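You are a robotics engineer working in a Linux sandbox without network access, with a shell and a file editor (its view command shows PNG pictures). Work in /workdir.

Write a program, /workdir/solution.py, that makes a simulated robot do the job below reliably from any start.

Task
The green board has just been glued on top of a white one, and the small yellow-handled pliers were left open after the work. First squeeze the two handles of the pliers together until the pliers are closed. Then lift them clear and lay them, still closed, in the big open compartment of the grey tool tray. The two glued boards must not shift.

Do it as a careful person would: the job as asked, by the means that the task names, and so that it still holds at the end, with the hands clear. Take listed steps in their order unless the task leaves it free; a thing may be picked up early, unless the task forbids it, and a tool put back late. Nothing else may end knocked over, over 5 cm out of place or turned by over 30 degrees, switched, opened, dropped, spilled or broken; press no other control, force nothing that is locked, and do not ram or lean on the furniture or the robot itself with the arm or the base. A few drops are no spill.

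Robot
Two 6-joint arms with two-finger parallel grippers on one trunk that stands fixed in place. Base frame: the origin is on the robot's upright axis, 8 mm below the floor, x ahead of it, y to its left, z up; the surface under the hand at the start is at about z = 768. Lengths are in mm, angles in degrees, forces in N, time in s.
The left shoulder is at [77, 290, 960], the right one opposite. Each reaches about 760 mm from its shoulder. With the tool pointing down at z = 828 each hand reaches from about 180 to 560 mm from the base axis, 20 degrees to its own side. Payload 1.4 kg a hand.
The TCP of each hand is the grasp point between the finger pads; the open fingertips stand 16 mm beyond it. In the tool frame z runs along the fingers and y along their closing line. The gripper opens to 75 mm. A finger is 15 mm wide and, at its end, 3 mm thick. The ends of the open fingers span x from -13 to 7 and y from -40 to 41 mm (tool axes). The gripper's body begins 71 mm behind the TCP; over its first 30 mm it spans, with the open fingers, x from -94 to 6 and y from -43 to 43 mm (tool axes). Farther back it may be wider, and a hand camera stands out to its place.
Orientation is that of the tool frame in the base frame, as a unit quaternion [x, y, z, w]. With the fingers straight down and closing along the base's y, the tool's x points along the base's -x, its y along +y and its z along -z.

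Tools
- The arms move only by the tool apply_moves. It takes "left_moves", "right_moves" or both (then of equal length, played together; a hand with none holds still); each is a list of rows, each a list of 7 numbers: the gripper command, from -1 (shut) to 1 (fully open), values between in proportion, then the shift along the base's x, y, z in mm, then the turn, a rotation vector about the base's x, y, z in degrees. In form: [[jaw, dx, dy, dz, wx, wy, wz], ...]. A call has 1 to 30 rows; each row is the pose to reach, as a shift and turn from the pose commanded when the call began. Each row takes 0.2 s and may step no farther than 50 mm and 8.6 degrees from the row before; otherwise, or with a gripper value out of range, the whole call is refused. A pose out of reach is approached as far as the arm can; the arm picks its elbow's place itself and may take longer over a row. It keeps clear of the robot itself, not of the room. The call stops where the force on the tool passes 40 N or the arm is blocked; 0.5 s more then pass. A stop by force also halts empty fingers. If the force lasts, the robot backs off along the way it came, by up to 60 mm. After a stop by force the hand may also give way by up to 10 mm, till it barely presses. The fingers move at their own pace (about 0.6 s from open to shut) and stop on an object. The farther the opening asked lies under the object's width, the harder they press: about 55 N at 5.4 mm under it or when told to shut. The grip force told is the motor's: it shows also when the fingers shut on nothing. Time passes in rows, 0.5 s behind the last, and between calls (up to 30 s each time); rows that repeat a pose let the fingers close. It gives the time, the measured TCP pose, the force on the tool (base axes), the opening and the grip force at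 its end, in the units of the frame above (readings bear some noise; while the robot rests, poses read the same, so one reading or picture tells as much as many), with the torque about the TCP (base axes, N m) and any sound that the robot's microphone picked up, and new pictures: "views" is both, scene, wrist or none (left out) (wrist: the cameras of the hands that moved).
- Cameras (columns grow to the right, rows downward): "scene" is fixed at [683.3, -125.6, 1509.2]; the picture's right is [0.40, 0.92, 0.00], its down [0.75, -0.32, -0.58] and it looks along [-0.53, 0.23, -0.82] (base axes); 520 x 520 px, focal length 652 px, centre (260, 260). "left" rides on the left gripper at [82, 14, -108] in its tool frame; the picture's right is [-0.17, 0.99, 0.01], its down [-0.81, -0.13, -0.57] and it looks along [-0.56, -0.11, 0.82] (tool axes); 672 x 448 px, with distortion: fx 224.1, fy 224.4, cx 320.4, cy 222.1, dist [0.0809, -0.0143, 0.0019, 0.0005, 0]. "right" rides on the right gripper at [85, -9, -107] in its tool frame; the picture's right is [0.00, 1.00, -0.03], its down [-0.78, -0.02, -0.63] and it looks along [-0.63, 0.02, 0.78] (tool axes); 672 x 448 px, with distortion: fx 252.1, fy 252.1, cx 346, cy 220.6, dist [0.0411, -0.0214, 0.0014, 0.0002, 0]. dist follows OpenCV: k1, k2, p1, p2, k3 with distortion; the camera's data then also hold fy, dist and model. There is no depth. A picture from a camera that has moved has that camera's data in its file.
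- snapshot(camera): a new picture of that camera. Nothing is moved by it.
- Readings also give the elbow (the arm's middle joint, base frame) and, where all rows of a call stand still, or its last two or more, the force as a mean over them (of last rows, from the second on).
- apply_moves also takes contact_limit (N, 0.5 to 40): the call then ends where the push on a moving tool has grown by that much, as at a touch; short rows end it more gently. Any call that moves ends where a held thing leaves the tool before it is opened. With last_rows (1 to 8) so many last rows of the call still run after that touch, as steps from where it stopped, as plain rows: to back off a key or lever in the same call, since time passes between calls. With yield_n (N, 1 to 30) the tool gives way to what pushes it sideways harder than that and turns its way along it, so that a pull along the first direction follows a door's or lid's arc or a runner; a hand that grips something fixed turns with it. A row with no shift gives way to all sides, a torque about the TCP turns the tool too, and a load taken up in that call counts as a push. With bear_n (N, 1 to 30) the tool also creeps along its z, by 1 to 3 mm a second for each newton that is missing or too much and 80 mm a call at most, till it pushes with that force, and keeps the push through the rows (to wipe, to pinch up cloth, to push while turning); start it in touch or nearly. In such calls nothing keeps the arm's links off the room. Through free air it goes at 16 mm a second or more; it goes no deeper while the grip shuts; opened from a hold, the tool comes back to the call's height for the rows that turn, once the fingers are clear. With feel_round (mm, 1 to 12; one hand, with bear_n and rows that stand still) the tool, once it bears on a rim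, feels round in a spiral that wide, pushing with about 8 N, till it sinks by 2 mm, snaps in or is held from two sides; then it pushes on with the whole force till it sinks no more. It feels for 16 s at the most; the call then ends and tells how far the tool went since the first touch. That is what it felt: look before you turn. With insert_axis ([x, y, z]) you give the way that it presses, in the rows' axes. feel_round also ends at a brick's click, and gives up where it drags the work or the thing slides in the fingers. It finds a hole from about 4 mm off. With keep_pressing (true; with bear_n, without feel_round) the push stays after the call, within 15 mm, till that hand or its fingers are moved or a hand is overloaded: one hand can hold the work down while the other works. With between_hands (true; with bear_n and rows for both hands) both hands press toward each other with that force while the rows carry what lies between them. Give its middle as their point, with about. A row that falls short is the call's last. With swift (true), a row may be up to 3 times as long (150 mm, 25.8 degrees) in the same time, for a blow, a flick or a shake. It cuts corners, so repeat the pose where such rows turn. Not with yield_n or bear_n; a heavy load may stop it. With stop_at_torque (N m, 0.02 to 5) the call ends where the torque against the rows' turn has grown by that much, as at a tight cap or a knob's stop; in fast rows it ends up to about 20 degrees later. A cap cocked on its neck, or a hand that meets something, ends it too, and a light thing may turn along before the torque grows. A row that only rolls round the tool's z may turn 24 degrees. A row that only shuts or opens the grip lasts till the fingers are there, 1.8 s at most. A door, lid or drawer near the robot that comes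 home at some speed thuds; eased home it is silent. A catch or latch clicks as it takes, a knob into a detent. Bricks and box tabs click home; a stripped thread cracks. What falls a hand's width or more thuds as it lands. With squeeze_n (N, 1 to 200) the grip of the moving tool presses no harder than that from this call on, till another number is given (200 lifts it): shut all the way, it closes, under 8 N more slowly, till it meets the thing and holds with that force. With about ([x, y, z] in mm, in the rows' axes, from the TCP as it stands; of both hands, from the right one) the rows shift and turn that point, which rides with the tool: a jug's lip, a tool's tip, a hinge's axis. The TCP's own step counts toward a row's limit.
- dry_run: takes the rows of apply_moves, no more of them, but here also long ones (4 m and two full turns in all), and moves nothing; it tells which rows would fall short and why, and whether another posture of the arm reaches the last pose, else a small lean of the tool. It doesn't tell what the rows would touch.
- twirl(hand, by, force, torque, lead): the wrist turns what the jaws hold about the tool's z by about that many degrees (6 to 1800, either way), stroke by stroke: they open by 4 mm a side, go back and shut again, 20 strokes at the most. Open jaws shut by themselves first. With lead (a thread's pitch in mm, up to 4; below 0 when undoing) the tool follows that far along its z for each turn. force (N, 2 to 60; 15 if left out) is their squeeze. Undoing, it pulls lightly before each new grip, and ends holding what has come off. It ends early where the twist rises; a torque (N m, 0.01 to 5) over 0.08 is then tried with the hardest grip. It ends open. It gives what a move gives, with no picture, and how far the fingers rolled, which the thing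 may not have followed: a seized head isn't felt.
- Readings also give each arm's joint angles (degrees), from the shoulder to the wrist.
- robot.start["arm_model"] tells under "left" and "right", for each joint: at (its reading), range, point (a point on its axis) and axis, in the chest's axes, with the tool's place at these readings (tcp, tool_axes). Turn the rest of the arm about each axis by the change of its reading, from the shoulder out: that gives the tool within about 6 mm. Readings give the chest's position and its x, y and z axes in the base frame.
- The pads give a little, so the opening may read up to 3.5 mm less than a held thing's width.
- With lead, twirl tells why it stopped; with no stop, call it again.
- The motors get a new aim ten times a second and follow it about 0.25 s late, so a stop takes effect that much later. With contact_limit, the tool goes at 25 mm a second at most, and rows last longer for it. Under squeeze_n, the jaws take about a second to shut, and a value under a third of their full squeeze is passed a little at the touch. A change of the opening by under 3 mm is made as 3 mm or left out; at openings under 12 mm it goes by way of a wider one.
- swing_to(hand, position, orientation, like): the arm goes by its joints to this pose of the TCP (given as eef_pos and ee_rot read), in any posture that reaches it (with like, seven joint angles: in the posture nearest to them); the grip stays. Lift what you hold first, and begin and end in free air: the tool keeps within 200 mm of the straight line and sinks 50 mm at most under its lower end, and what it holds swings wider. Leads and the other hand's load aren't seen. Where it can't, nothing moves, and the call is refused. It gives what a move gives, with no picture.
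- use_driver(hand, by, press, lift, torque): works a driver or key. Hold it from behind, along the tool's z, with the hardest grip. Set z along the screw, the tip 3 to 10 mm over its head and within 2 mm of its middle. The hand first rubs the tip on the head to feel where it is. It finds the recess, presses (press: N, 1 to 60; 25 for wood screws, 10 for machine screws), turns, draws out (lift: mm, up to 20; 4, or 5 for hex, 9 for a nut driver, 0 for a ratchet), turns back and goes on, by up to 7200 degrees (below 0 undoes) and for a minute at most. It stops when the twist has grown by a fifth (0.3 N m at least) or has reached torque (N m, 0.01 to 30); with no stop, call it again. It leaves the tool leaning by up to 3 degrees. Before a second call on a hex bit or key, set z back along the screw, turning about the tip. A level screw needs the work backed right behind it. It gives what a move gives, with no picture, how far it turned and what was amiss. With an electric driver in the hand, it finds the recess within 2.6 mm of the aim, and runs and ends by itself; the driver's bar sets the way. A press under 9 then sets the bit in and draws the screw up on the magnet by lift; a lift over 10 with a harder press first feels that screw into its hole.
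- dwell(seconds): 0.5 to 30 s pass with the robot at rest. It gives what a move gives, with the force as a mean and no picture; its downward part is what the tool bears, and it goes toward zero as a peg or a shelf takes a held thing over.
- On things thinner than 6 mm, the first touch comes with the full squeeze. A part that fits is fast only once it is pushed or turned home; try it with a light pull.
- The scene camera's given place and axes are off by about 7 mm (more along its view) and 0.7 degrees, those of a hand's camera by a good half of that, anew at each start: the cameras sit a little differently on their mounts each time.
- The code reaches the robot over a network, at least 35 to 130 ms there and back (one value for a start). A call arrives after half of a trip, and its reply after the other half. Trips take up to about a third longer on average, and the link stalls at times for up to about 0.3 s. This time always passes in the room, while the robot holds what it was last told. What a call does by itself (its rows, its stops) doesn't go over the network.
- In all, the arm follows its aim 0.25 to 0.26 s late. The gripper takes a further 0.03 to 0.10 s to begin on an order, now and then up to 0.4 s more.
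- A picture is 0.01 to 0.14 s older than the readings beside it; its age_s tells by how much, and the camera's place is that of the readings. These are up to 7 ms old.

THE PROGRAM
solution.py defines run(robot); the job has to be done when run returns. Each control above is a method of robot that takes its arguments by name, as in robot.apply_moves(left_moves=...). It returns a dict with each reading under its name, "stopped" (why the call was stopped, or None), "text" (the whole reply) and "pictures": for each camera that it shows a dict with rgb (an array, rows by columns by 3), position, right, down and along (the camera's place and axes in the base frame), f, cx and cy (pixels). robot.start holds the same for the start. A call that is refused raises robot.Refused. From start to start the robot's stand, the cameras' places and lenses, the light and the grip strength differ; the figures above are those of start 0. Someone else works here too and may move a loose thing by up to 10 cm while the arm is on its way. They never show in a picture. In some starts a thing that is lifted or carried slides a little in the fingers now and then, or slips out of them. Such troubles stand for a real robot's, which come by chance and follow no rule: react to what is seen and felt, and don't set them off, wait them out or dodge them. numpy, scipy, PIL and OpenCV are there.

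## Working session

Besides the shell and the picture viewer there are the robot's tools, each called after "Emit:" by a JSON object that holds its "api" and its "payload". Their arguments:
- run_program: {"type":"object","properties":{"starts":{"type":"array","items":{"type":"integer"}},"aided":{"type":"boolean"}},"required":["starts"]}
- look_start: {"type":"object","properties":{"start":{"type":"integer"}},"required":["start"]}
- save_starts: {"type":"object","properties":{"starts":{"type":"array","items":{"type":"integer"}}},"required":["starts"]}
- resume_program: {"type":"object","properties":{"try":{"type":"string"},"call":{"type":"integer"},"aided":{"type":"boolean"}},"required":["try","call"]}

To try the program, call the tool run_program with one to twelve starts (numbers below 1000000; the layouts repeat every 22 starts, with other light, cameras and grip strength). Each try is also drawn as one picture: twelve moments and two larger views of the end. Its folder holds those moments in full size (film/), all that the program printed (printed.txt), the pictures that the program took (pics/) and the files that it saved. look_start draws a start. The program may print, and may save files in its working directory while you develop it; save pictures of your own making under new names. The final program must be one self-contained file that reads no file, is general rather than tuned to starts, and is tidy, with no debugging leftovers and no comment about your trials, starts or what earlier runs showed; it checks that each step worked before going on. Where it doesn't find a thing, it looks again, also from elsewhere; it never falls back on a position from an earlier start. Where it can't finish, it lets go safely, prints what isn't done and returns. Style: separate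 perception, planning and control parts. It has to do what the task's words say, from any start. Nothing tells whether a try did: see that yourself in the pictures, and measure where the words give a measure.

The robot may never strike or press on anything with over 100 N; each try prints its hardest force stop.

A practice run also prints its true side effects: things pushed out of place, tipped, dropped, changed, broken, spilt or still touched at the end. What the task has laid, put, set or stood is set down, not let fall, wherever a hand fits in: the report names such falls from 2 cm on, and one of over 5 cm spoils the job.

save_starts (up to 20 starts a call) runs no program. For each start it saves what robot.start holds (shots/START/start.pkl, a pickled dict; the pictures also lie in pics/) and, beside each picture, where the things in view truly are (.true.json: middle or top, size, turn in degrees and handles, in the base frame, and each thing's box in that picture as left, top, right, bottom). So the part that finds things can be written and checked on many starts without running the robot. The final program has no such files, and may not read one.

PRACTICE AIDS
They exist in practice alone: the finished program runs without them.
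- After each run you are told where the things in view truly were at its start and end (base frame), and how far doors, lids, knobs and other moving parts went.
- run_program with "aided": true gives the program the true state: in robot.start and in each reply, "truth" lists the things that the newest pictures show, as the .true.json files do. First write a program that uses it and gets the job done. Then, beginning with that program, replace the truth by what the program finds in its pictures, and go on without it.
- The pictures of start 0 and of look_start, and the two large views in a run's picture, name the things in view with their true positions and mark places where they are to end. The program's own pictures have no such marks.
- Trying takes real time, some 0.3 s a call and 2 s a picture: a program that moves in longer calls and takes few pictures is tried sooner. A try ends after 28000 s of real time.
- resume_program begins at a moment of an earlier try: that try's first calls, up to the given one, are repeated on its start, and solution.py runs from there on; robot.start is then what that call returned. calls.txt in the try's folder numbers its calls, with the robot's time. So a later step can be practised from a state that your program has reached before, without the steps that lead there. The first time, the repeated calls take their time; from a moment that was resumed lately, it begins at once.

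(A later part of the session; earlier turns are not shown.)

View /workdir/tmp/z.png

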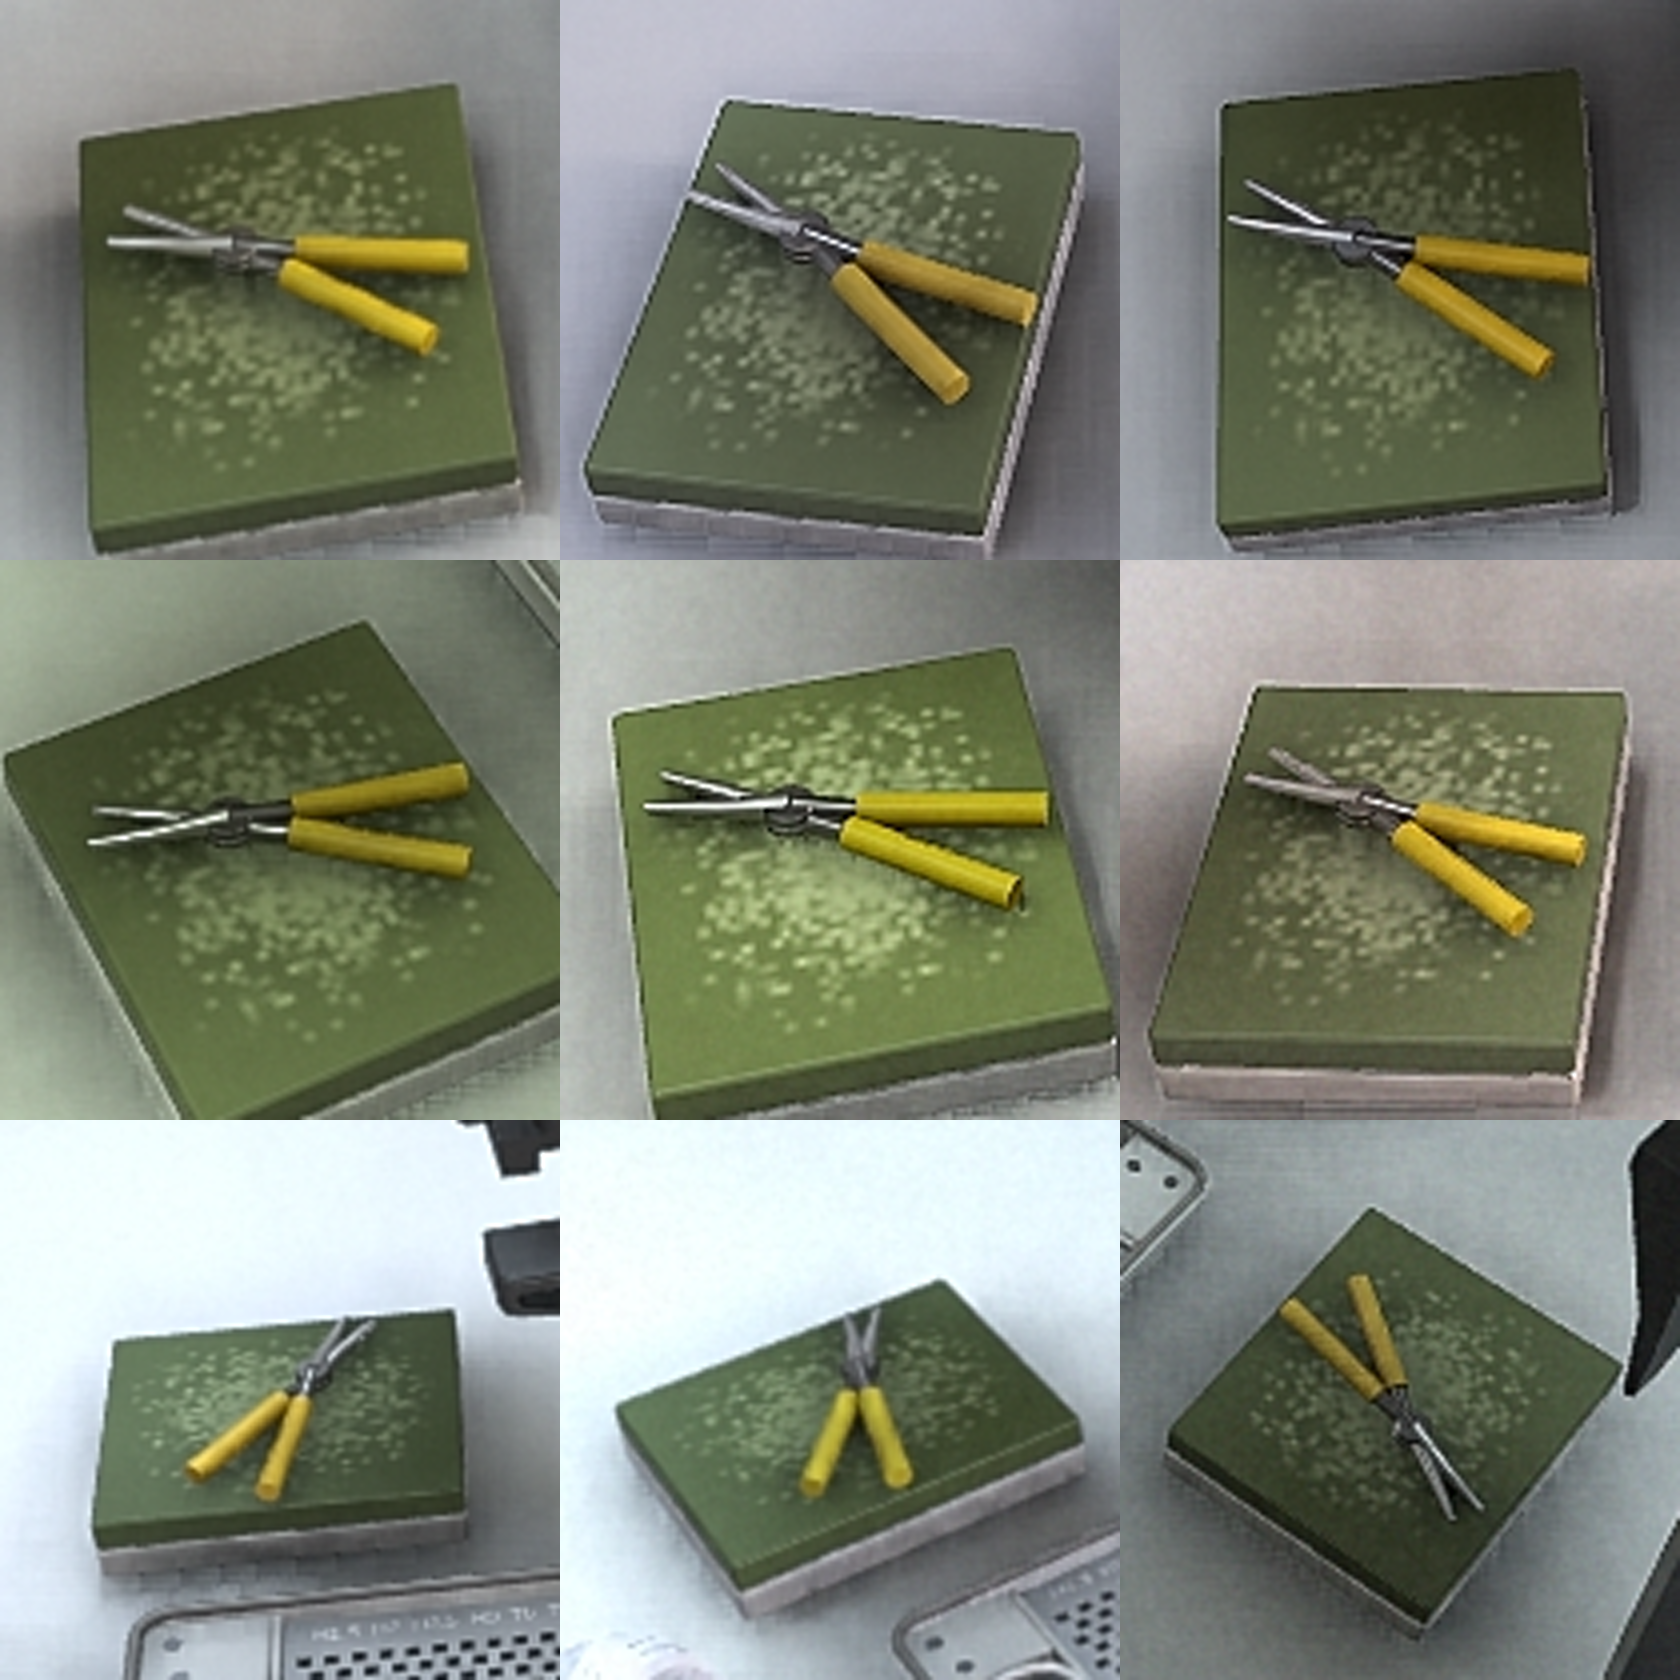

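View /workdir/tmp/r.png

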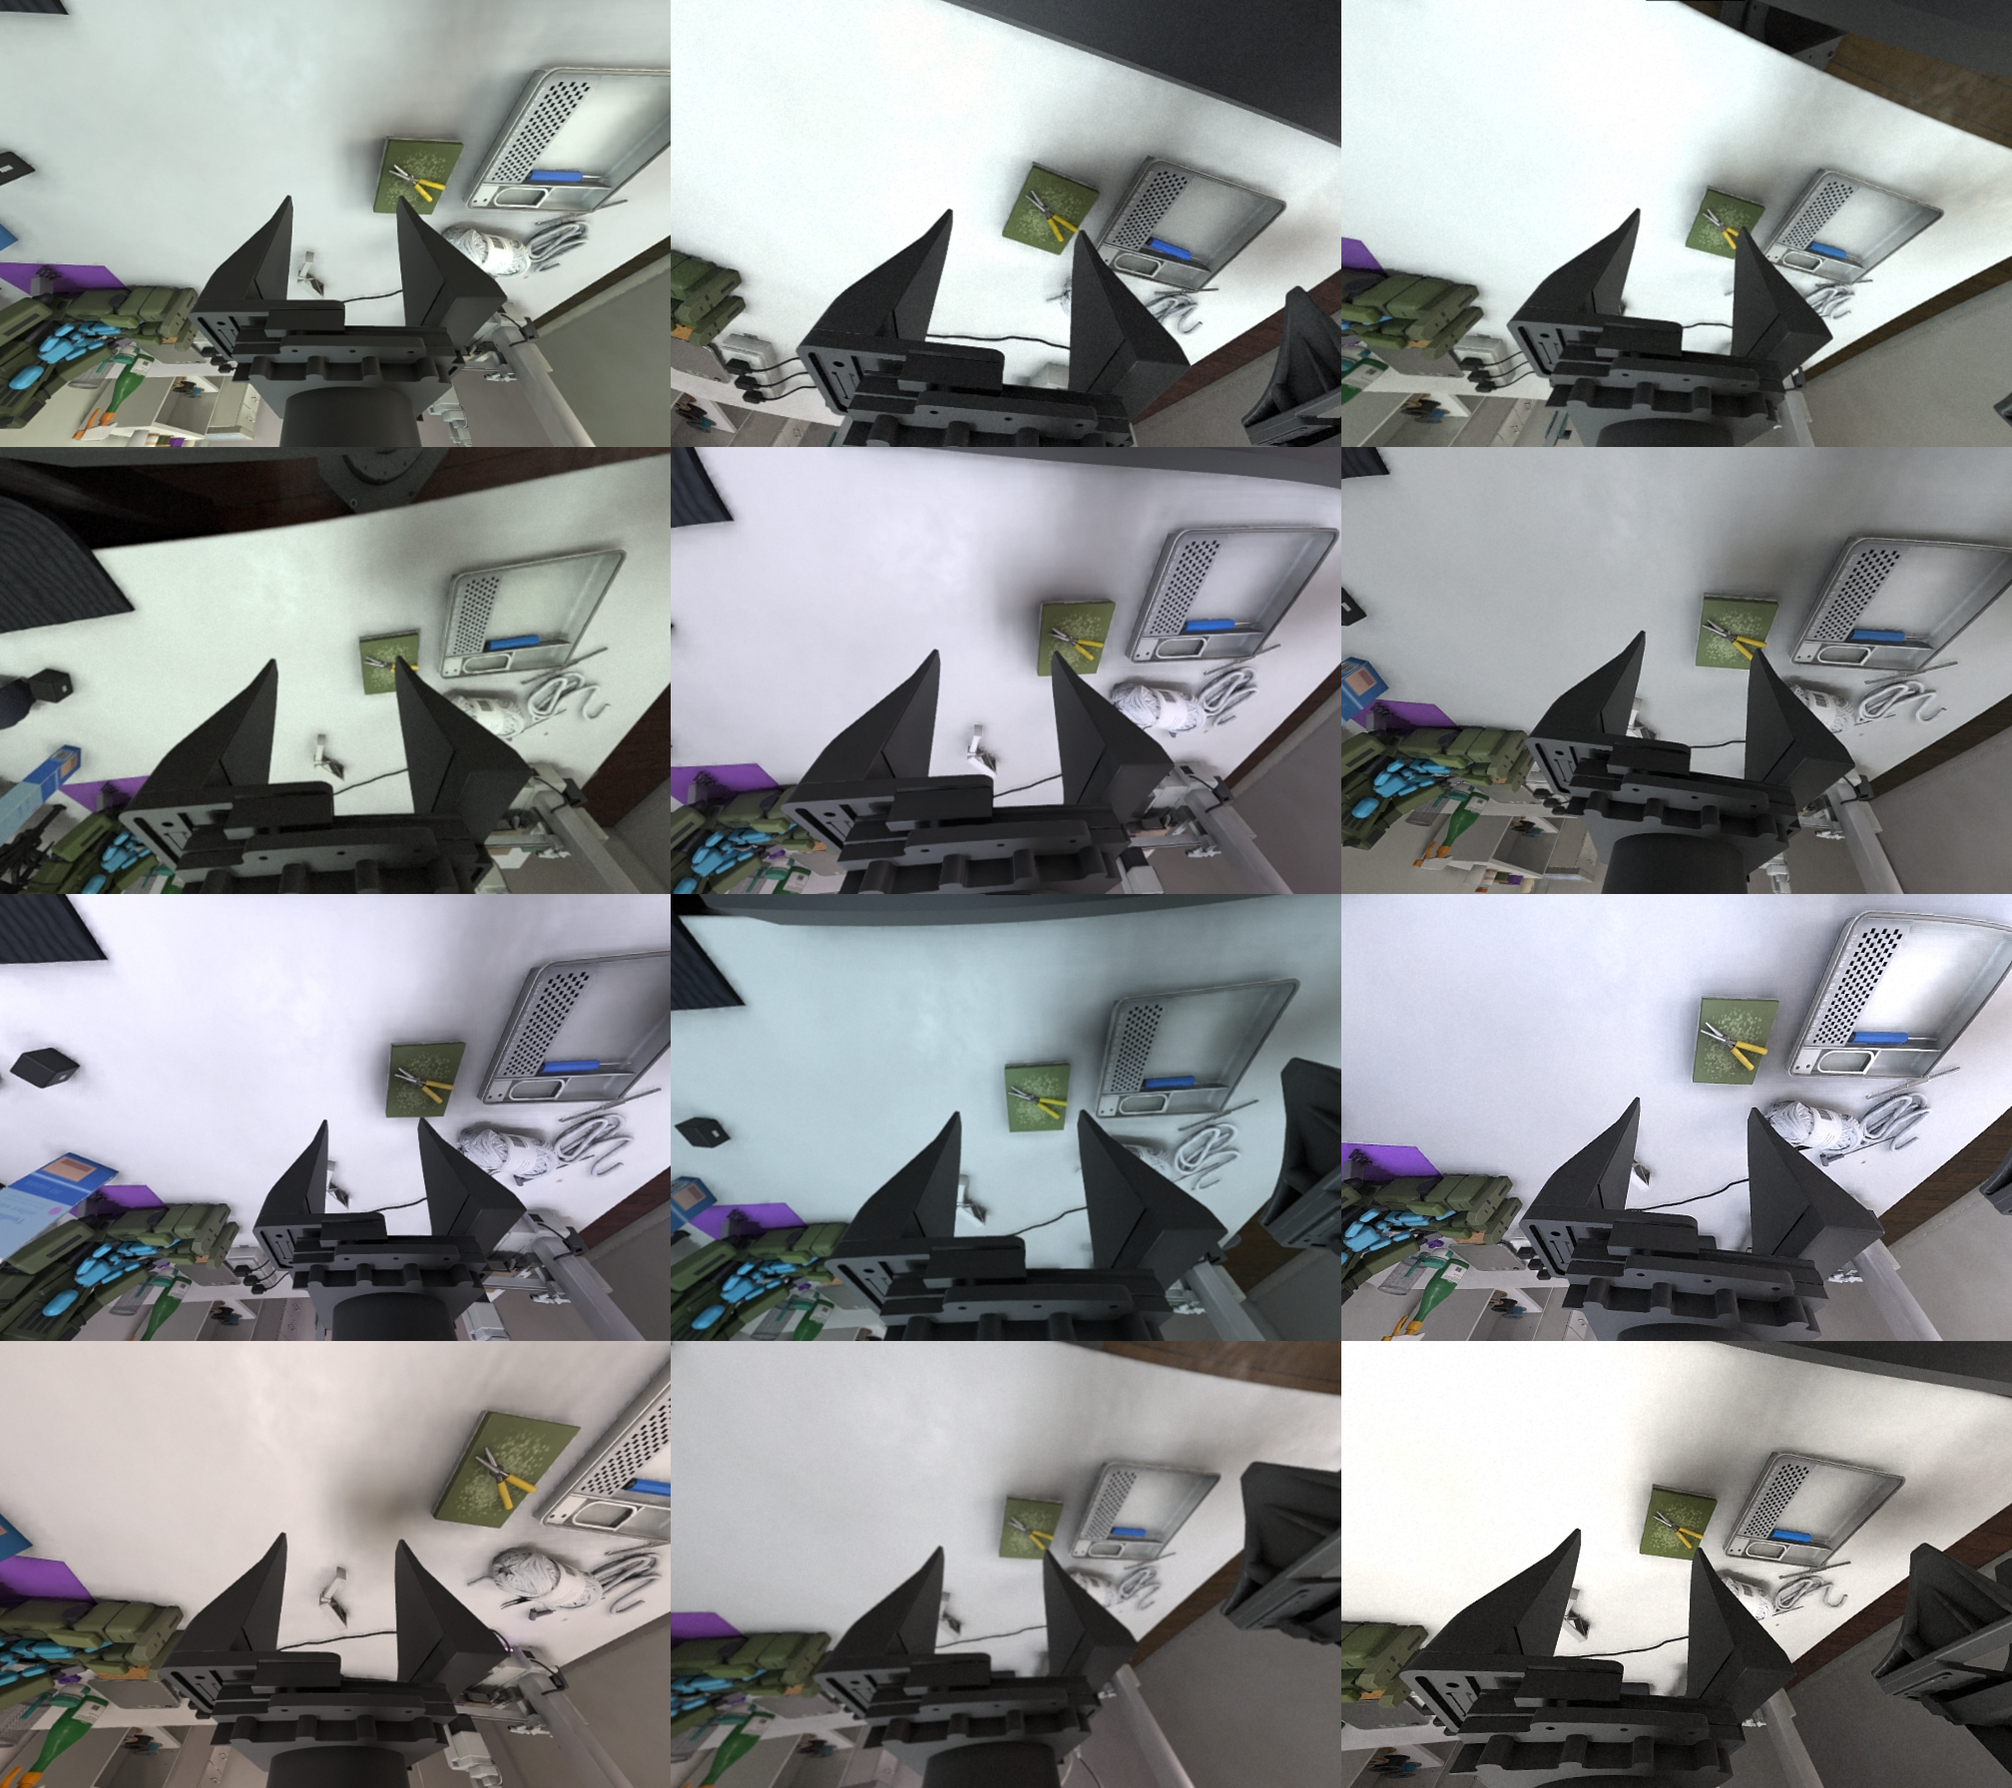

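```bash
cd /workdir && cat > solution.py <<'EOF'
import numpy as np, pickle
from scipy.spatial.transform import Rotation as Rot
LOG=[]
def down(yaw,pitch=0):
    return (Rot.from_euler('z',yaw,degrees=True)*Rot.from_euler('y',180-pitch,degrees=True))
def run(robot):
    st={'r':robot.start}
    LOG.append(('start',robot.start))
    def go(hand,pos,R,jaw=1,views='both',step=30,tag='',hold=2):
        r=st['r']
        d=np.array(pos)-np.array(r[hand+'_eef_pos'])
        w=(R*Rot.from_quat(r[hand+'_ee_rot']).inv()).as_rotvec(degrees=True)
        n=int(max(1,np.ceil(np.linalg.norm(d)/step),np.ceil(np.linalg.norm(w)/7)))
        rows=[[jaw,*(d*k/n),*(w*k/n)] for k in range(1,n+1)]
        rows+= [rows[-1]]*hold
        kw={hand+'_moves':[[float(x) for x in q] for q in rows]}
        if views: kw['views']=views
        r=robot.apply_moves(**kw); st['r']=r; LOG.append((tag,r))
        e=(R*Rot.from_quat(r[hand+'_ee_rot']).inv()).as_rotvec(degrees=True)
        print(tag,r['time_s'],'err',np.round(np.array(r[hand+'_eef_pos'])-pos,1),np.round(-e,1),r[hand+'_wrist_force'],r[hand+'_joint angles'],r['stopped'])
    T={t['name']+('_top' if 'top' in t else ''):t for t in robot.start['truth']} if isinstance(robot.start['truth'],list) else None
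    print(robot.start['truth'])
    p=np.array(T['small pliers']['centre']); g=np.array(T['grey tool tray_top']['top'])
    yaw=62+(T['small pliers']['yaw']%360-180)
    a=np.array([np.cos(np.radians(yaw)),np.sin(np.radians(yaw)),0])
    go('left',[260,340,1000],down(0),tag='left away')
    print(st['r']['text'])
    for h in (160,110,70,45):
        go('right',p+25*a+[0,0,h],down(yaw),tag=f'h{h}')
    go('right',p+25*a+[0,0,45],down(yaw),jaw=0,tag=f'half')
    go('right',p+25*a+[0,0,45],down(yaw),jaw=-1,tag=f'shut')
    go('right',p+25*a+[0,0,70],down(yaw),tag=f'up70')
    go('right',p+25*a+[0,0,70],down(yaw,20),tag=f'pitch20')
    go('right',p+25*a+[0,0,110],down(0),tag=f'yaw0')
    go('right',g+[18,-18,110],down(-45),tag=f'tray-45')
    go('right',g+[18,-18,70],down(-45),tag=f'tray-45low')
    go('right',g+[18,18,110],down(45,20),tag=f'tray45')
    go('right',g+[18,18,70],down(45,20),tag=f'tray45low')
    pickle.dump(LOG,open('log.pkl','wb'))
EOF
```

```text
(no output)
```

Emit:
{"api": "run_program", "payload": {"starts": [0], "aided": true}}

```text
start 0: the program ran to its end; ended at 26 s after 14 calls; force stops 0; side effects: none; picture: runs/003_start0/film.png
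truly, at the start (base frame, mm): small pliers middle [409.0, -96.0, 796.0], turned -180.0 degrees; pliers handle middle [403.0, -86.0, 797.0], turned to -0.0 degrees (shut -16.0, open 3.0); grey tool tray top [343.0, 133.0, 771.0], turned -176.0 degrees; green printed cover middle [409.0, -96.0, 786.0], turned -180.0 degrees; white printed plaque middle [409.0, -96.0, 774.0], turned -180.0 degrees; grey tool tray middle [366.0, 103.0, 781.0], turned -176.0 degrees; blue screwdriver middle [392.0, 132.0, 779.0], turned -180.0 degrees; crochet hook middle [468.0, 219.0, 771.0], turned -180.0 degrees; white yarn skein middle [541.0, 71.0, 807.0], turned -11.0 degrees; white yarn length middle [548.0, 243.0, 775.0]; tweezer leg middle [622.0, 113.0, 772.0], turned to -0.0 degrees (shut 0.0, open 6.0); hex driver middle [630.0, 216.0, 774.0], turned -180.0 degrees
truly, at the end (base frame, mm): small pliers middle [409.0, -96.0, 796.0], turned -180.0 degrees; pliers handle middle [403.0, -86.0, 797.0], turned to -0.0 degrees (shut -16.0, open 3.0); grey tool tray top [343.0, 133.0, 771.0], turned -176.0 degrees; green printed cover middle [409.0, -96.0, 786.0], turned -180.0 degrees; white printed plaque middle [409.0, -96.0, 774.0], turned -180.0 degrees; blue screwdriver middle [392.0, 132.0, 779.0], turned -180.0 degrees; grey tool tray middle [366.0, 103.0, 781.0], turned -176.0 degrees; crochet hook middle [468.0, 219.0, 771.0], turned -180.0 degrees; white yarn skein middle [541.0, 71.0, 807.0], turned -11.0 degrees; white yarn length middle [548.0, 243.0, 775.0]; tweezer leg middle [622.0, 113.0, 772.0], turned to -0.0 degrees (shut 0.0, open 6.0); hex driver middle [630.0, 216.0, 774.0], turned -180.0 degrees
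truly, parts that move: pliers handle turns from -16 (shut) to 3 (open) degrees: -0 at the start, -0 to -0 on the way, -0 at the end; tweezer leg turns from 0 (shut) to 6 (open) degrees: -0 at the start, -0 to -0 on the way, -0 at the end
.0, 216.0, 774.0], 'size': [97.0, 130.0, 12.0], 'yaw': -180.0, 'tilt': 0, 'foot_top_z': [768.0, 780.0]}]
left away 2.6 err [2. 0. 1.] [ 0.3 -0.1  0. ] [2.6, -1.1, 1.8] [-8.9, -4.9, 0.0, 104.5, 80.3, 90.4, -9.0] None
time_s: 2.6
left_eef_pos: [262.0, 340.0, 1001.0]
left_ee_rot: [0.0, 1.0, 0.003, 0.001]
left_wrist_force: [2.6, -1.1, 1.8]
left_mean force: [3.22, -0.23, 1.81]
left_torque: [0.1, 0.0, 0.1]
left_opening: 75.0
left_grasp_force: 0.0
left_joint angles: [-8.9, -4.9, 0.0, 104.5, 80.3, 90.4, -9.0]
left_elbow: [56.8, 299.9, 1223.1]
right_eef_pos: [292.6, -160.0, 1006.8]
right_ee_rot: [0.001, 1.0, 0.005, 0.0]
right_wrist_force: [0.9, 1.0, 0.2]
right_mean force: [0.41, 0.02, -0.16]
right_torque: [-0.02, 0.01, -0.02]
right_opening: 75.0
right_grasp_force: 0.0
right_joint angles: [26.6, 8.3, 0.0, 89.5, 81.9, 89.6, 26.7]
right_elbow: [112.0, -274.1, 1220.9]
left joints allow a turn about the tool's z of: [110.0, -140.0]
chest position: [0.0, 0.0, 960.0]
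chest axes: [[1.0, 0.0, 0.0], [0.0, 1.0, 0.0], [0.0, 0.0, 1.0]]
h160 5.0 err [-8.3 -5.9  4.5] [ 0.7 -0.7 -3.6] [-4.4, -3.7, -2.1] [34.4, 44.5, 0.0, 47.1, 87.5, 89.8, -24.0] None
h110 6.3 err [0.3 1.4 5.1] [ 0.  -0.3 -0.5] [0.0, -1.1, 1.1] [34.9, 46.9, 0.0, 54.4, 78.5, 90.1, -26.6] None
h70 7.7 err [-0.   0.1 -0.9] [-0.1  0.1  0.2] [0.4, 0.5, 2.0] [34.8, 47.5, 0.0, 63.8, 68.8, 90.1, -27.4] None
h45 8.9 err [ 1.2  0.4 -1.3] [-0.2  0.1  0.3] [0.9, 0.5, 1.5] [34.8, 49.2, 0.0, 66.7, 64.3, 90.1, -27.5] None
half 10.1 err [-1.3 -0.8 -6.9] [-0.4  0.4  0.4] [7.2, 5.2, 0.9] [34.9, 49.1, 0.0, 68.2, 63.2, 90.1, -27.5] None
shut 11.3 err [-2.2 -2.5 -7. ] [-0.6  0.7  0. ] [0.4, 0.7, -1.9] [34.7, 49.1, 0.0, 68.2, 63.6, 90.1, -27.3] None
up70 12.7 err [0.7 0.9 0. ] [ 0.2 -0.3 -0.2] [0.4, 0.0, -1.7] [34.8, 47.3, 0.0, 63.8, 68.5, 90.0, -27.0] None
pitch20 14.3 err [0.9 1.3 4.4] [-0.3 -0.  -0.2] [4.4, 2.3, 0.9] [31.2, 29.9, 0.0, 91.5, 41.4, 80.2, -29.2] None
yaw0 17.3 err [-0.8  0.9  6.2] [ 0.3 -1.4  0.5] [-6.9, -3.8, -1.6] [29.5, 44.6, 0.0, 57.9, 76.1, 90.4, 29.0] None
tray-45 19.7 err [ 3.7 -2.4 -0.4] [ 0.6 -0.1 -0. ] [-3.7, -5.6, -1.9] [48.5, 64.6, 0.0, 28.4, 86.6, 89.6, 93.5] None
tray-45low 21.1 err [-1.3 -1.9 -7.2] [-1.2  1.1 -0.3] [2.6, 2.5, -0.3] [49.0, 65.1, 0.0, 38.0, 78.5, 89.8, 94.3] None
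tray45 24.8 err [-0.5  0.1 -4.3] [-0.6  0.7 -0.2] [4.4, 6.6, 0.8] [56.6, 64.0, 0.0, 30.1, 67.2, 93.7, 11.1] None
tray45low 26.2 err [-1.5  1.   1.4] [ 0.1  0.2 -0.1] [-0.4, 0.7, -0.2] [56.7, 60.8, 0.0, 44.2, 55.5, 93.7, 11.1] None
```

```bash
cd /workdir && ls runs/003_start0 runs/003_start0/* | head -120 | tr '\n' ' '; cat runs/003_start0/calls.txt | cut -c1-200 | head -5; python3 -c "
import pickle,cv2,numpy as np
L=pickle.load(open('runs/003_start0/log.pkl','rb'))
print(L[2][1].keys())
ims=[]
for t,r in L[2:]:
    im=r['pictures']['right']['rgb'][:,:,::-1].copy(); cv2.putText(im,t,(10,30),0,1,(0,0,255),2); ims.append(im)
ims=[ims[i] for i in (0,1,2,3,4,5,7,8,9,10,11,12)]
cv2.imwrite('tmp/r.png',np.vstack([np.hstack(ims[i:i+3]) for i in (0,3,6,9)]))
"
```

```text
runs/003_start0/calls.txt runs/003_start0/film.png runs/003_start0/log.pkl runs/003_start0/printed.txt runs/003_start0/solution.py  runs/003_start0: calls.txt film film.png log.pkl pics printed.txt solution.py  runs/003_start0/film: 00_0s.png 01_3s.png 02_6s.png 03_8s.png 04_9s.png 05_11s.png 06_13s.png 07_17s.png 08_20s.png 09_21s.png 10_26s.png 11_26s.png  runs/003_start0/pics: 000_left.json 000_left.png 000_right.json 000_right.png 000_scene.json 000_scene.png 001_left.json 001_left.png 001_scene.json 001_scene.png 002_right.json 002_right.png 002_scene.json 002_scene.png 003_right.json 003_right.png 003_scene.json 003_scene.png 004_right.json 004_right.png 004_scene.json 004_scene.png 005_right.json 005_right.png 005_scene.json 005_scene.png 006_right.json 006_right.png 006_scene.json 006_scene.png 007_right.json 007_right.png 007_scene.json 007_scene.png 008_right.json 008_right.png 008_scene.json 008_scene.png 009_right.json 009_right.png 009_scene.json 009_scene.png 010_right.json 010_right.png 010_scene.json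 010_scene.png 011_right.json 011_right.png 011_scene.json 011_scene.png 012_right.json 012_right.png 012_scene.json 012_scene.png 013_right.json 013_right.png 013_scene.json 013_scene.png 014_right.json 014_right.png 014_scene.json 014_scene.png 1 2.6 s apply_moves
2 5.0 s apply_moves
3 6.3 s apply_moves
4 7.7 s apply_moves
5 8.9 s apply_moves
dict_keys(['stopped', 'text', 'time_s', 'left_eef_pos', 'left_ee_rot', 'left_wrist_force', 'left_torque', 'left_opening', 'left_grasp_force', 'left_joint angles', 'left_elbow', 'right_eef_pos', 'right_ee_rot', 'right_wrist_force', 'right_torque', 'right_opening', 'right_grasp_force', 'right_joint angles', 'right_elbow', 'right hand out of reach, approached as far as the arm can', "right joints allow a turn about the tool's z of", 'chest position', 'chest axes', 'truth', 'pictures'])
```

View /workdir/runs/003_start0/film.png

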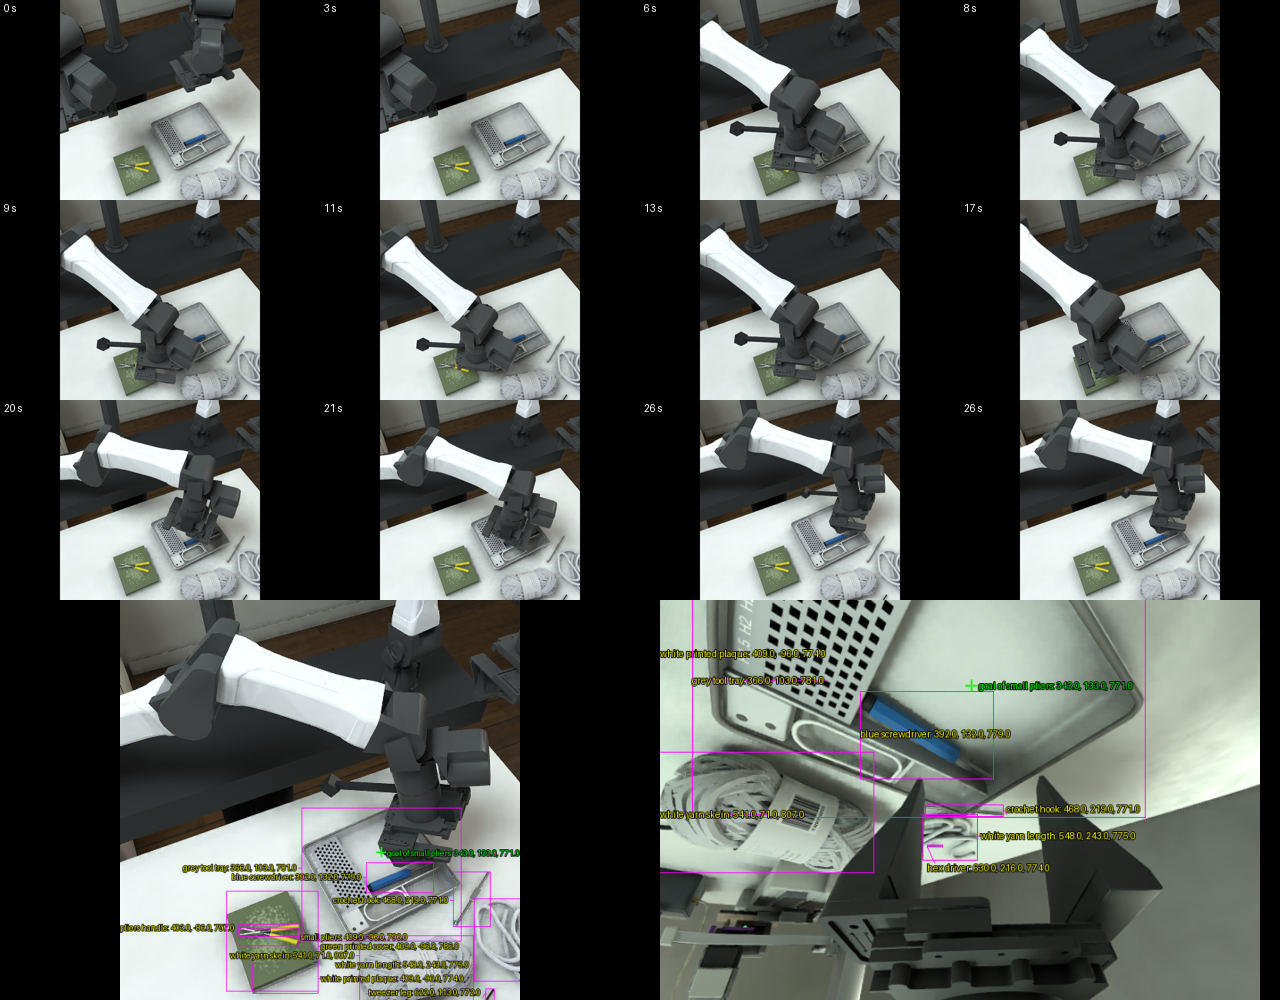

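View /workdir/tmp/r.png

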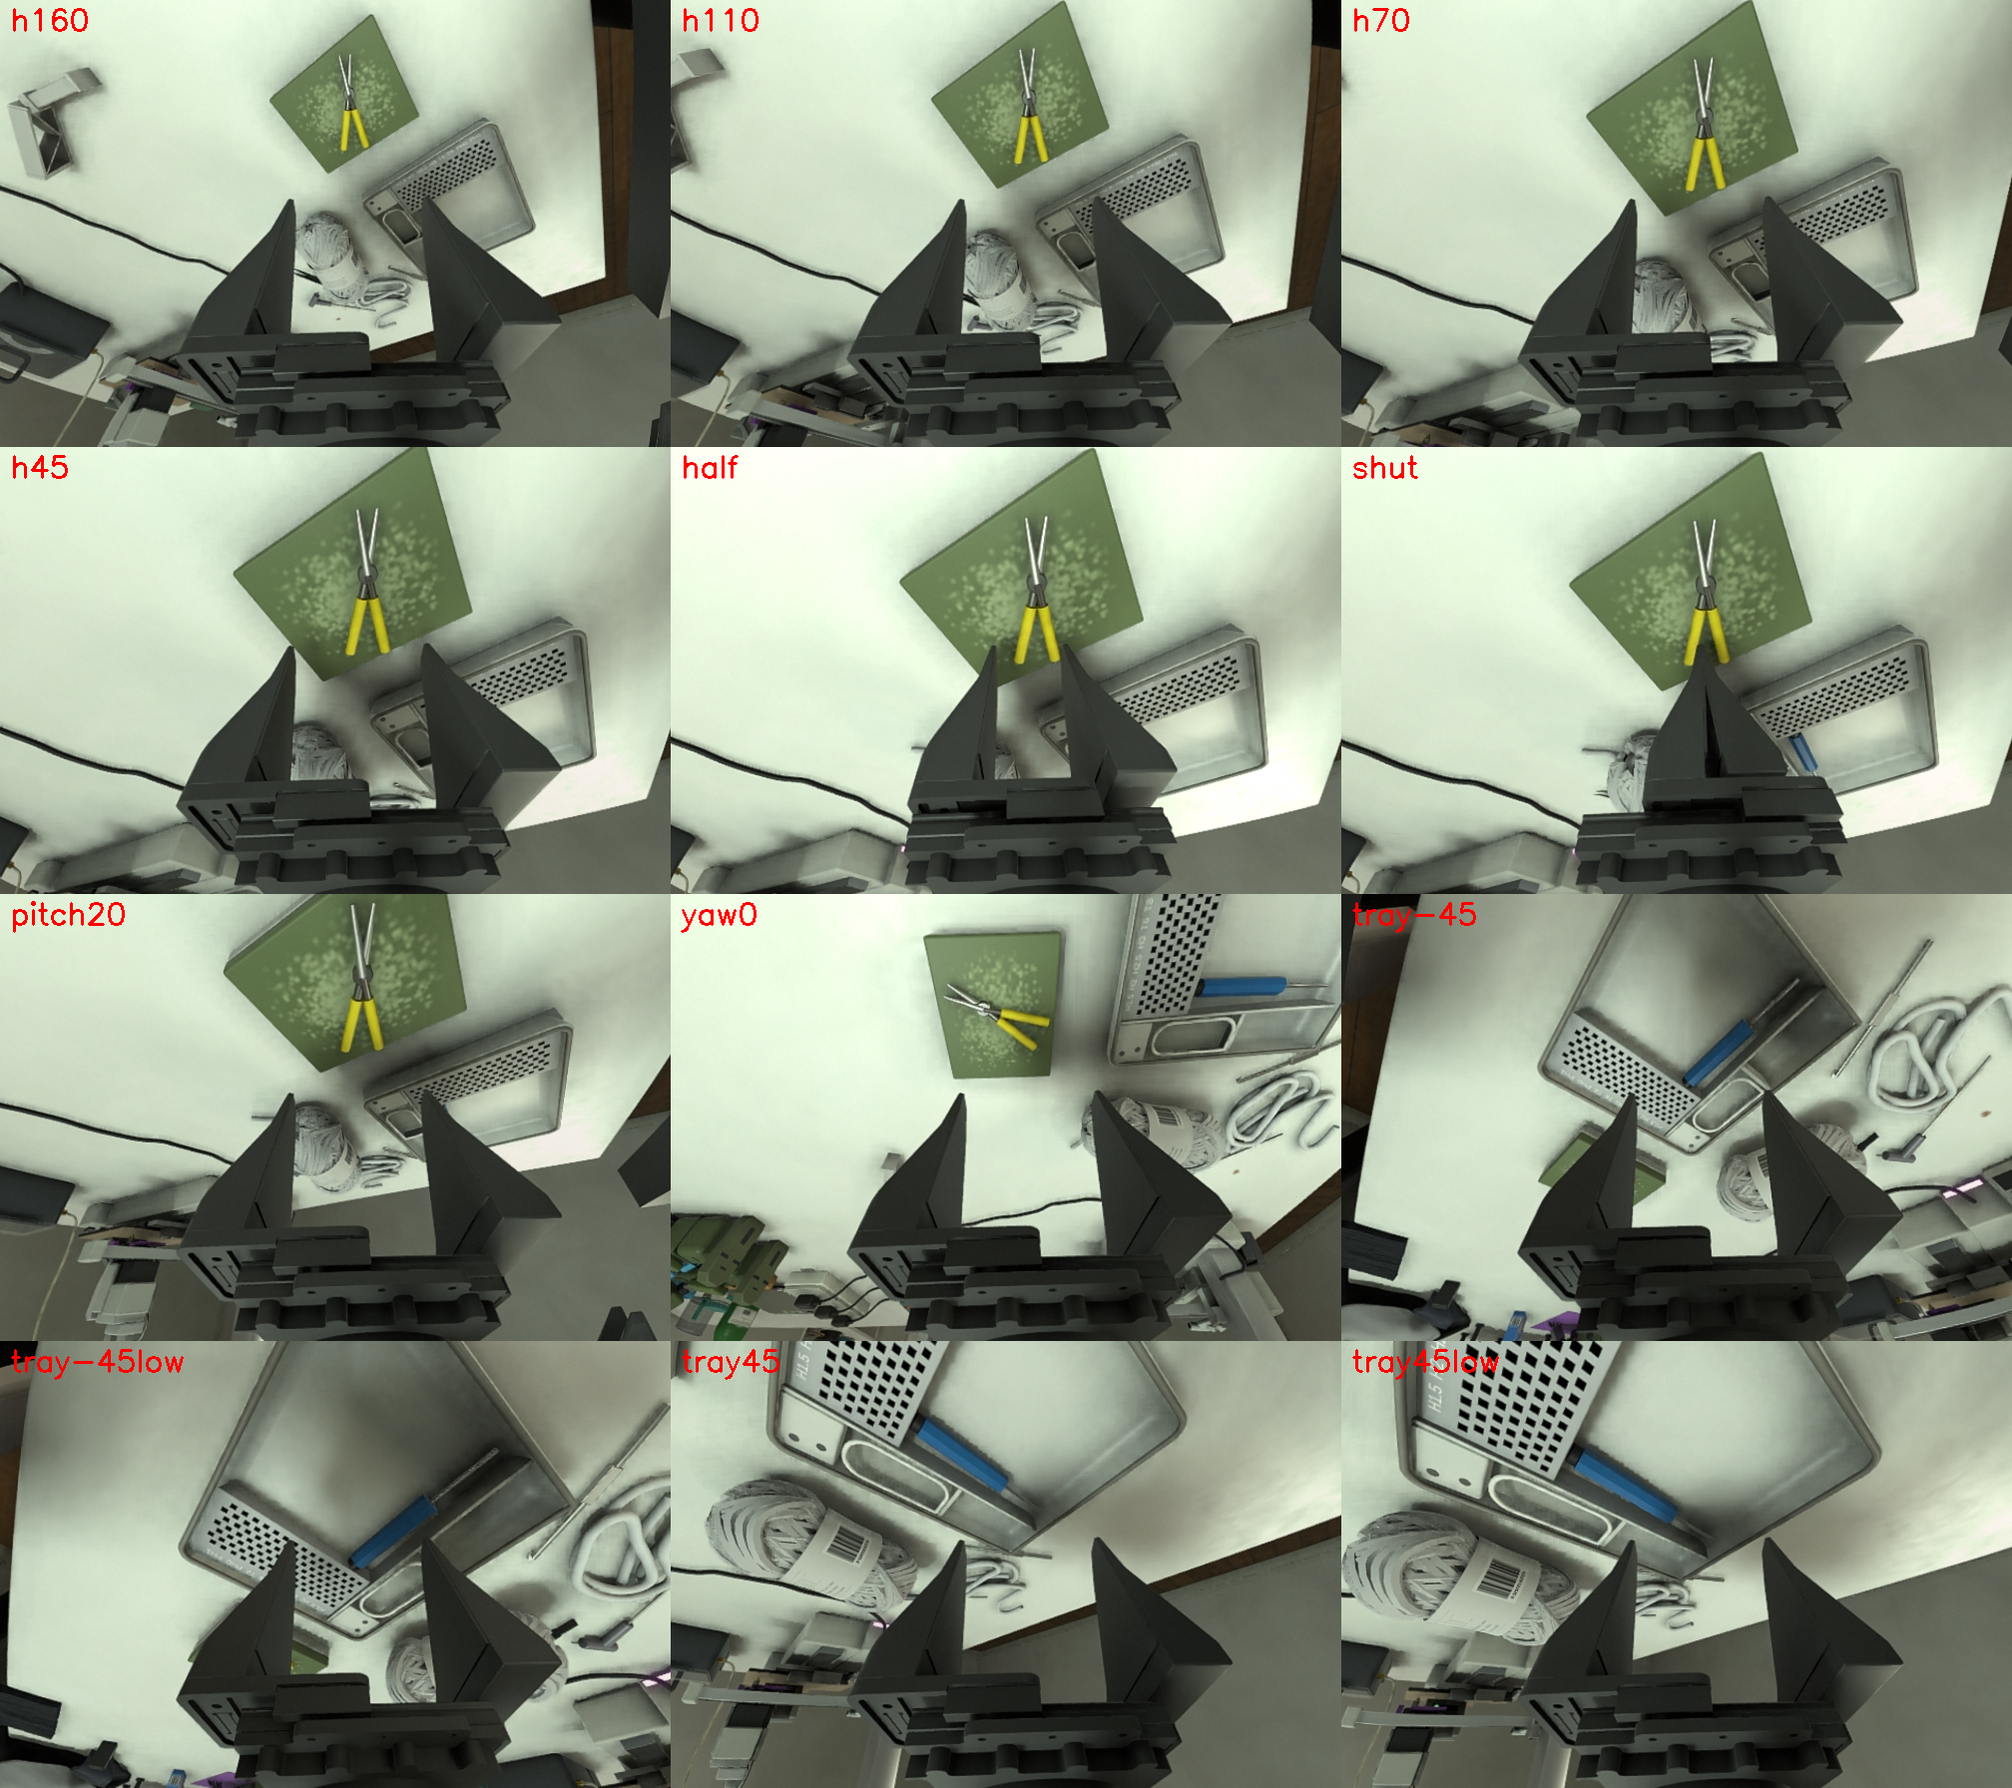

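```bash
cd /workdir && cat > solution.py <<'EOF'
import numpy as np, pickle
from scipy.spatial.transform import Rotation as Rot
LOG=[]
def down(yaw,pitch=0):
    return (Rot.from_euler('z',yaw,degrees=True)*Rot.from_euler('y',180-pitch,degrees=True))
def run(robot):
    st={'r':robot.start}
    cmd={h:[np.array(robot.start[h+'_eef_pos']),Rot.from_quat(robot.start[h+'_ee_rot'])] for h in ('left','right')}
    LOG.append(('start',robot.start))
    def go(pos=None,R=None,jaw=1,views=None,step=30,tag='',hold=0,hand='right',d=None,**kw):
        if R is None: R=cmd[hand][1]
        if pos is None: pos=cmd[hand][0]+(0 if d is None else np.array(d))
        d=np.array(pos)-cmd[hand][0]
        w=(R*cmd[hand][1].inv()).as_rotvec(degrees=True)
        n=int(max(1,np.ceil(np.linalg.norm(d)/step),np.ceil(np.linalg.norm(w)/7)))
        rows=[[jaw,*(d*k/n),*(w*k/n)] for k in range(1,n+1)]
        rows+= [rows[-1]]*hold
        kw[hand+'_moves']=[[float(x) for x in q] for q in rows]
        if views: kw['views']=views
        r=robot.apply_moves(**kw); st['r']=r; LOG.append((tag,r))
        cmd[hand]=[np.array(pos,float),R]
        e=(R*Rot.from_quat(r[hand+'_ee_rot']).inv()).as_rotvec(degrees=True)
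        print(tag,r['time_s'],'z',r[hand+'_eef_pos'][2],'err',np.round(np.array(r[hand+'_eef_pos'])-pos,1),np.round(-e,1),r[hand+'_wrist_force'],np.delete(r[hand+'_joint angles'],2),r['stopped'] or '',[k for k in r if 'reach' in k] or '')
    T={t['name']+('_top' if 'top' in t else ''):t for t in robot.start['truth']}
    p=np.array(T['small pliers']['centre']); g=np.array(T['grey tool tray_top']['top'])
    yaw=62+(T['small pliers']['yaw']%360-180)
    a=np.array([np.cos(np.radians(yaw)),np.sin(np.radians(yaw)),0])
    go([260,340,1000],down(0),tag='left away',hand='left')
    go(p+25*a+[0,0,120],down(yaw),tag='h120')
    for i in range(3): go(tag='still')
    go(d=[0,0,-40],tag='dn40')
    for i in range(3): go(tag='still')
    go(tag='still',hold=10)
    go(tag='jaw0',jaw=0,hold=2)
    go(tag='jaw1',jaw=1,hold=2)
    for i in range(8): go(d=[0,0,-2],tag='dn2')
    go(tag='still',hold=10)
    go(tag='jaw0',jaw=0,hold=2)
    go(tag='jaw1',jaw=1,hold=2)
    for i in range(10): go(d=[0,0,2],tag='up2')
    go(tag='still',hold=10)
    for i in range(6): go(d=[2,0,0],tag='x2')
    for i in range(6): go(d=[0,2,0],tag='y2')
    go(d=[0,0,-20],tag='dn20cl',contact_limit=15,step=2)
    for i in range(2): go(tag='still')
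    pickle.dump(LOG,open('log.pkl','wb'))
EOF
```

```text
(no output)
```

Emit:
{"api": "run_program", "payload": {"starts": [0], "aided": true}}

```text
start 0: the program ran to its end; ended at 52 s after 49 calls; force stops 0; side effects: none; picture: runs/004_start0/film.png
truly, at the start (base frame, mm): small pliers middle [409.0, -96.0, 796.0], turned -180.0 degrees; pliers handle middle [403.0, -86.0, 797.0], turned to -0.0 degrees (shut -16.0, open 3.0); grey tool tray top [343.0, 133.0, 771.0], turned -176.0 degrees; green printed cover middle [409.0, -96.0, 786.0], turned -180.0 degrees; white printed plaque middle [409.0, -96.0, 774.0], turned -180.0 degrees; grey tool tray middle [366.0, 103.0, 781.0], turned -176.0 degrees; blue screwdriver middle [392.0, 132.0, 779.0], turned -180.0 degrees; crochet hook middle [468.0, 219.0, 771.0], turned -180.0 degrees; white yarn skein middle [541.0, 71.0, 807.0], turned -11.0 degrees; white yarn length middle [548.0, 243.0, 775.0]; tweezer leg middle [622.0, 113.0, 772.0], turned to -0.0 degrees (shut 0.0, open 6.0); hex driver middle [630.0, 216.0, 774.0], turned -180.0 degrees
truly, at the end (base frame, mm): small pliers middle [409.0, -96.0, 796.0], turned -180.0 degrees; pliers handle middle [403.0, -86.0, 797.0], turned to -0.0 degrees (shut -16.0, open 3.0); grey tool tray top [343.0, 133.0, 771.0], turned -176.0 degrees; green printed cover middle [409.0, -96.0, 786.0], turned -180.0 degrees; white printed plaque middle [409.0, -96.0, 774.0], turned -180.0 degrees; grey tool tray middle [366.0, 103.0, 781.0], turned -176.0 degrees; white yarn skein middle [541.0, 71.0, 807.0], turned -11.0 degrees; blue screwdriver middle [392.0, 132.0, 779.0], turned -180.0 degrees; tweezer leg middle [622.0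, 113.0, 772.0], turned to -0.0 degrees (shut 0.0, open 6.0); crochet hook middle [468.0, 219.0, 771.0], turned -180.0 degrees; white printed bracket middle [670.0, -256.0, 789.0], turned -180.0 degrees; white yarn length middle [548.0, 243.0, 775.0]; hex driver middle [630.0, 216.0, 774.0], turned -180.0 degrees
truly, parts that move: pliers handle turns from -16 (shut) to 3 (open) degrees: -0 at the start, -0 to -0 on the way, -0 at the end; tweezer leg turns from 0 (shut) to 6 (open) degrees: -0 at the start, -0 to -0 on the way, -0 at the end
64.5  68.6  89.9 -27.3]  
up2 31.2 z 868.1 err [-0.3  0.1 -1.9] [ 0.2 -0.   0.1] [-2.0, -2.1, -2.2] [ 34.8  47.1  63.8  69.   89.9 -27.3]  
up2 32.0 z 869.6 err [-0.3 -0.1 -2.4] [0.1 0.1 0.1] [-2.6, -1.1, -1.1] [ 34.8  47.1  63.5  69.4  89.9 -27.3]  
up2 32.8 z 872.6 err [-0.4 -0.1 -1.4] [0.1 0.1 0.1] [-3.8, -2.7, -0.4] [ 34.8  47.1  62.9  70.   89.9 -27.4]  
up2 33.5 z 874.5 err [-0.2 -0.2 -1.5] [0.1 0.1 0.1] [-1.6, -1.9, -1.9] [ 34.8  47.   62.5  70.5  89.9 -27.4]  
up2 34.3 z 874.4 err [-0.8 -0.6 -3.6] [-0.   0.3  0.1] [-1.6, -0.4, -1.2] [ 34.8  47.   62.5  70.7  89.9 -27.4]  
up2 35.0 z 875.4 err [-1.5 -0.9 -4.6] [-0.1  0.5  0.1] [-2.8, -2.1, -2.3] [ 34.7  47.   62.3  71.1  89.9 -27.4]  
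still 37.8 z 875.4 err [-1.4 -0.8 -4.6] [-0.1  0.5  0.1] [-1.9, -1.1, -1.5] [ 34.8  47.   62.3  71.   89.9 -27.4]  
x2 38.8 z 879.2 err [-1.3  0.1 -0.8] [0.1 0.1 0.1] [-7.4, -6.2, -2.4] [ 34.7  47.1  61.3  71.6  89.9 -27.4]  
x2 39.5 z 883.4 err [-0.3  1.4  3.4] [ 0.5 -0.6  0. ] [-7.5, -4.9, -1.3] [ 34.6  47.1  60.2  72.   89.9 -27.4]  
x2 40.3 z 882.2 err [-0.8  0.9  2.2] [ 0.4 -0.4  0. ] [-9.3, -7.0, -1.6] [ 34.5  47.6  59.5  72.3  89.9 -27.5]  
x2 41.1 z 881.9 err [-0.3  1.9  1.9] [ 0.4 -0.4  0.1] [-6.6, -2.9, -1.9] [ 34.4  48.3  58.4  72.6  89.9 -27.6]  
x2 42.0 z 882.9 err [-1.2  2.2  2.9] [ 0.6 -0.5  0.1] [-5.4, -2.5, -1.0] [ 34.4  48.6  57.7  73.1  89.9 -27.7]  
x2 42.8 z 882.9 err [-0.9  1.8  2.9] [ 0.4 -0.4  0. ] [-6.1, -3.7, -0.7] [ 34.2  49.2  56.6  73.6  89.9 -27.9]  
y2 43.5 z 882.8 err [-0.4  1.   2.8] [ 0.4 -0.4  0.1] [-3.4, -2.1, -0.5] [ 34.2  49.5  56.1  73.8  89.9 -27.8]  
y2 44.3 z 882.6 err [0.2 0.5 2.6] [ 0.4 -0.4  0.2] [-6.0, -4.0, -0.4] [ 34.4  50.   55.2  74.2  89.9 -27.8]  
y2 45.1 z 882.8 err [ 0.9 -0.3  2.8] [ 0.4 -0.4  0.2] [-5.0, -4.8, -2.1] [ 34.4  50.3  54.6  74.4  89.9 -27.8]  
y2 45.8 z 882.8 err [0.5 0.3 2.8] [ 0.4 -0.4  0.2] [-6.9, -4.2, -1.3] [ 34.7  50.7  53.8  74.8  89.9 -27.4]  
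y2 46.6 z 882.6 err [ 0.9 -0.6  2.6] [ 0.4 -0.4  0.2] [-9.0, -8.6, -1.5] [ 34.8  51.1  53.2  75.1  89.9 -27.4]  
y2 47.4 z 882.5 err [ 0.4 -0.4  2.5] [ 0.4 -0.4  0.2] [-6.3, -4.8, -0.1] [ 35.1  51.4  52.6  75.3  89.9 -27.2]  
dn20cl 49.9 z 866.5 err [1.6 0.8 6.5] [ 0.5 -0.6  0.2] [-1.6, -2.4, 0.1] [ 35.1  51.9  55.5  71.9  89.9 -27.1]  
still 50.7 z 866.6 err [1.7 0.7 6.6] [ 0.5 -0.6  0.2] [0.2, -0.8, 0.8] [ 35.1  51.8  55.5  71.8  89.9 -27.1]  
still 51.7 z 866.6 err [1.7 0.7 6.6] [ 0.5 -0.6  0.2] [-1.1, -1.0, 1.5] [ 35.1  51.8  55.5  71.8  89.9 -27.1]
```

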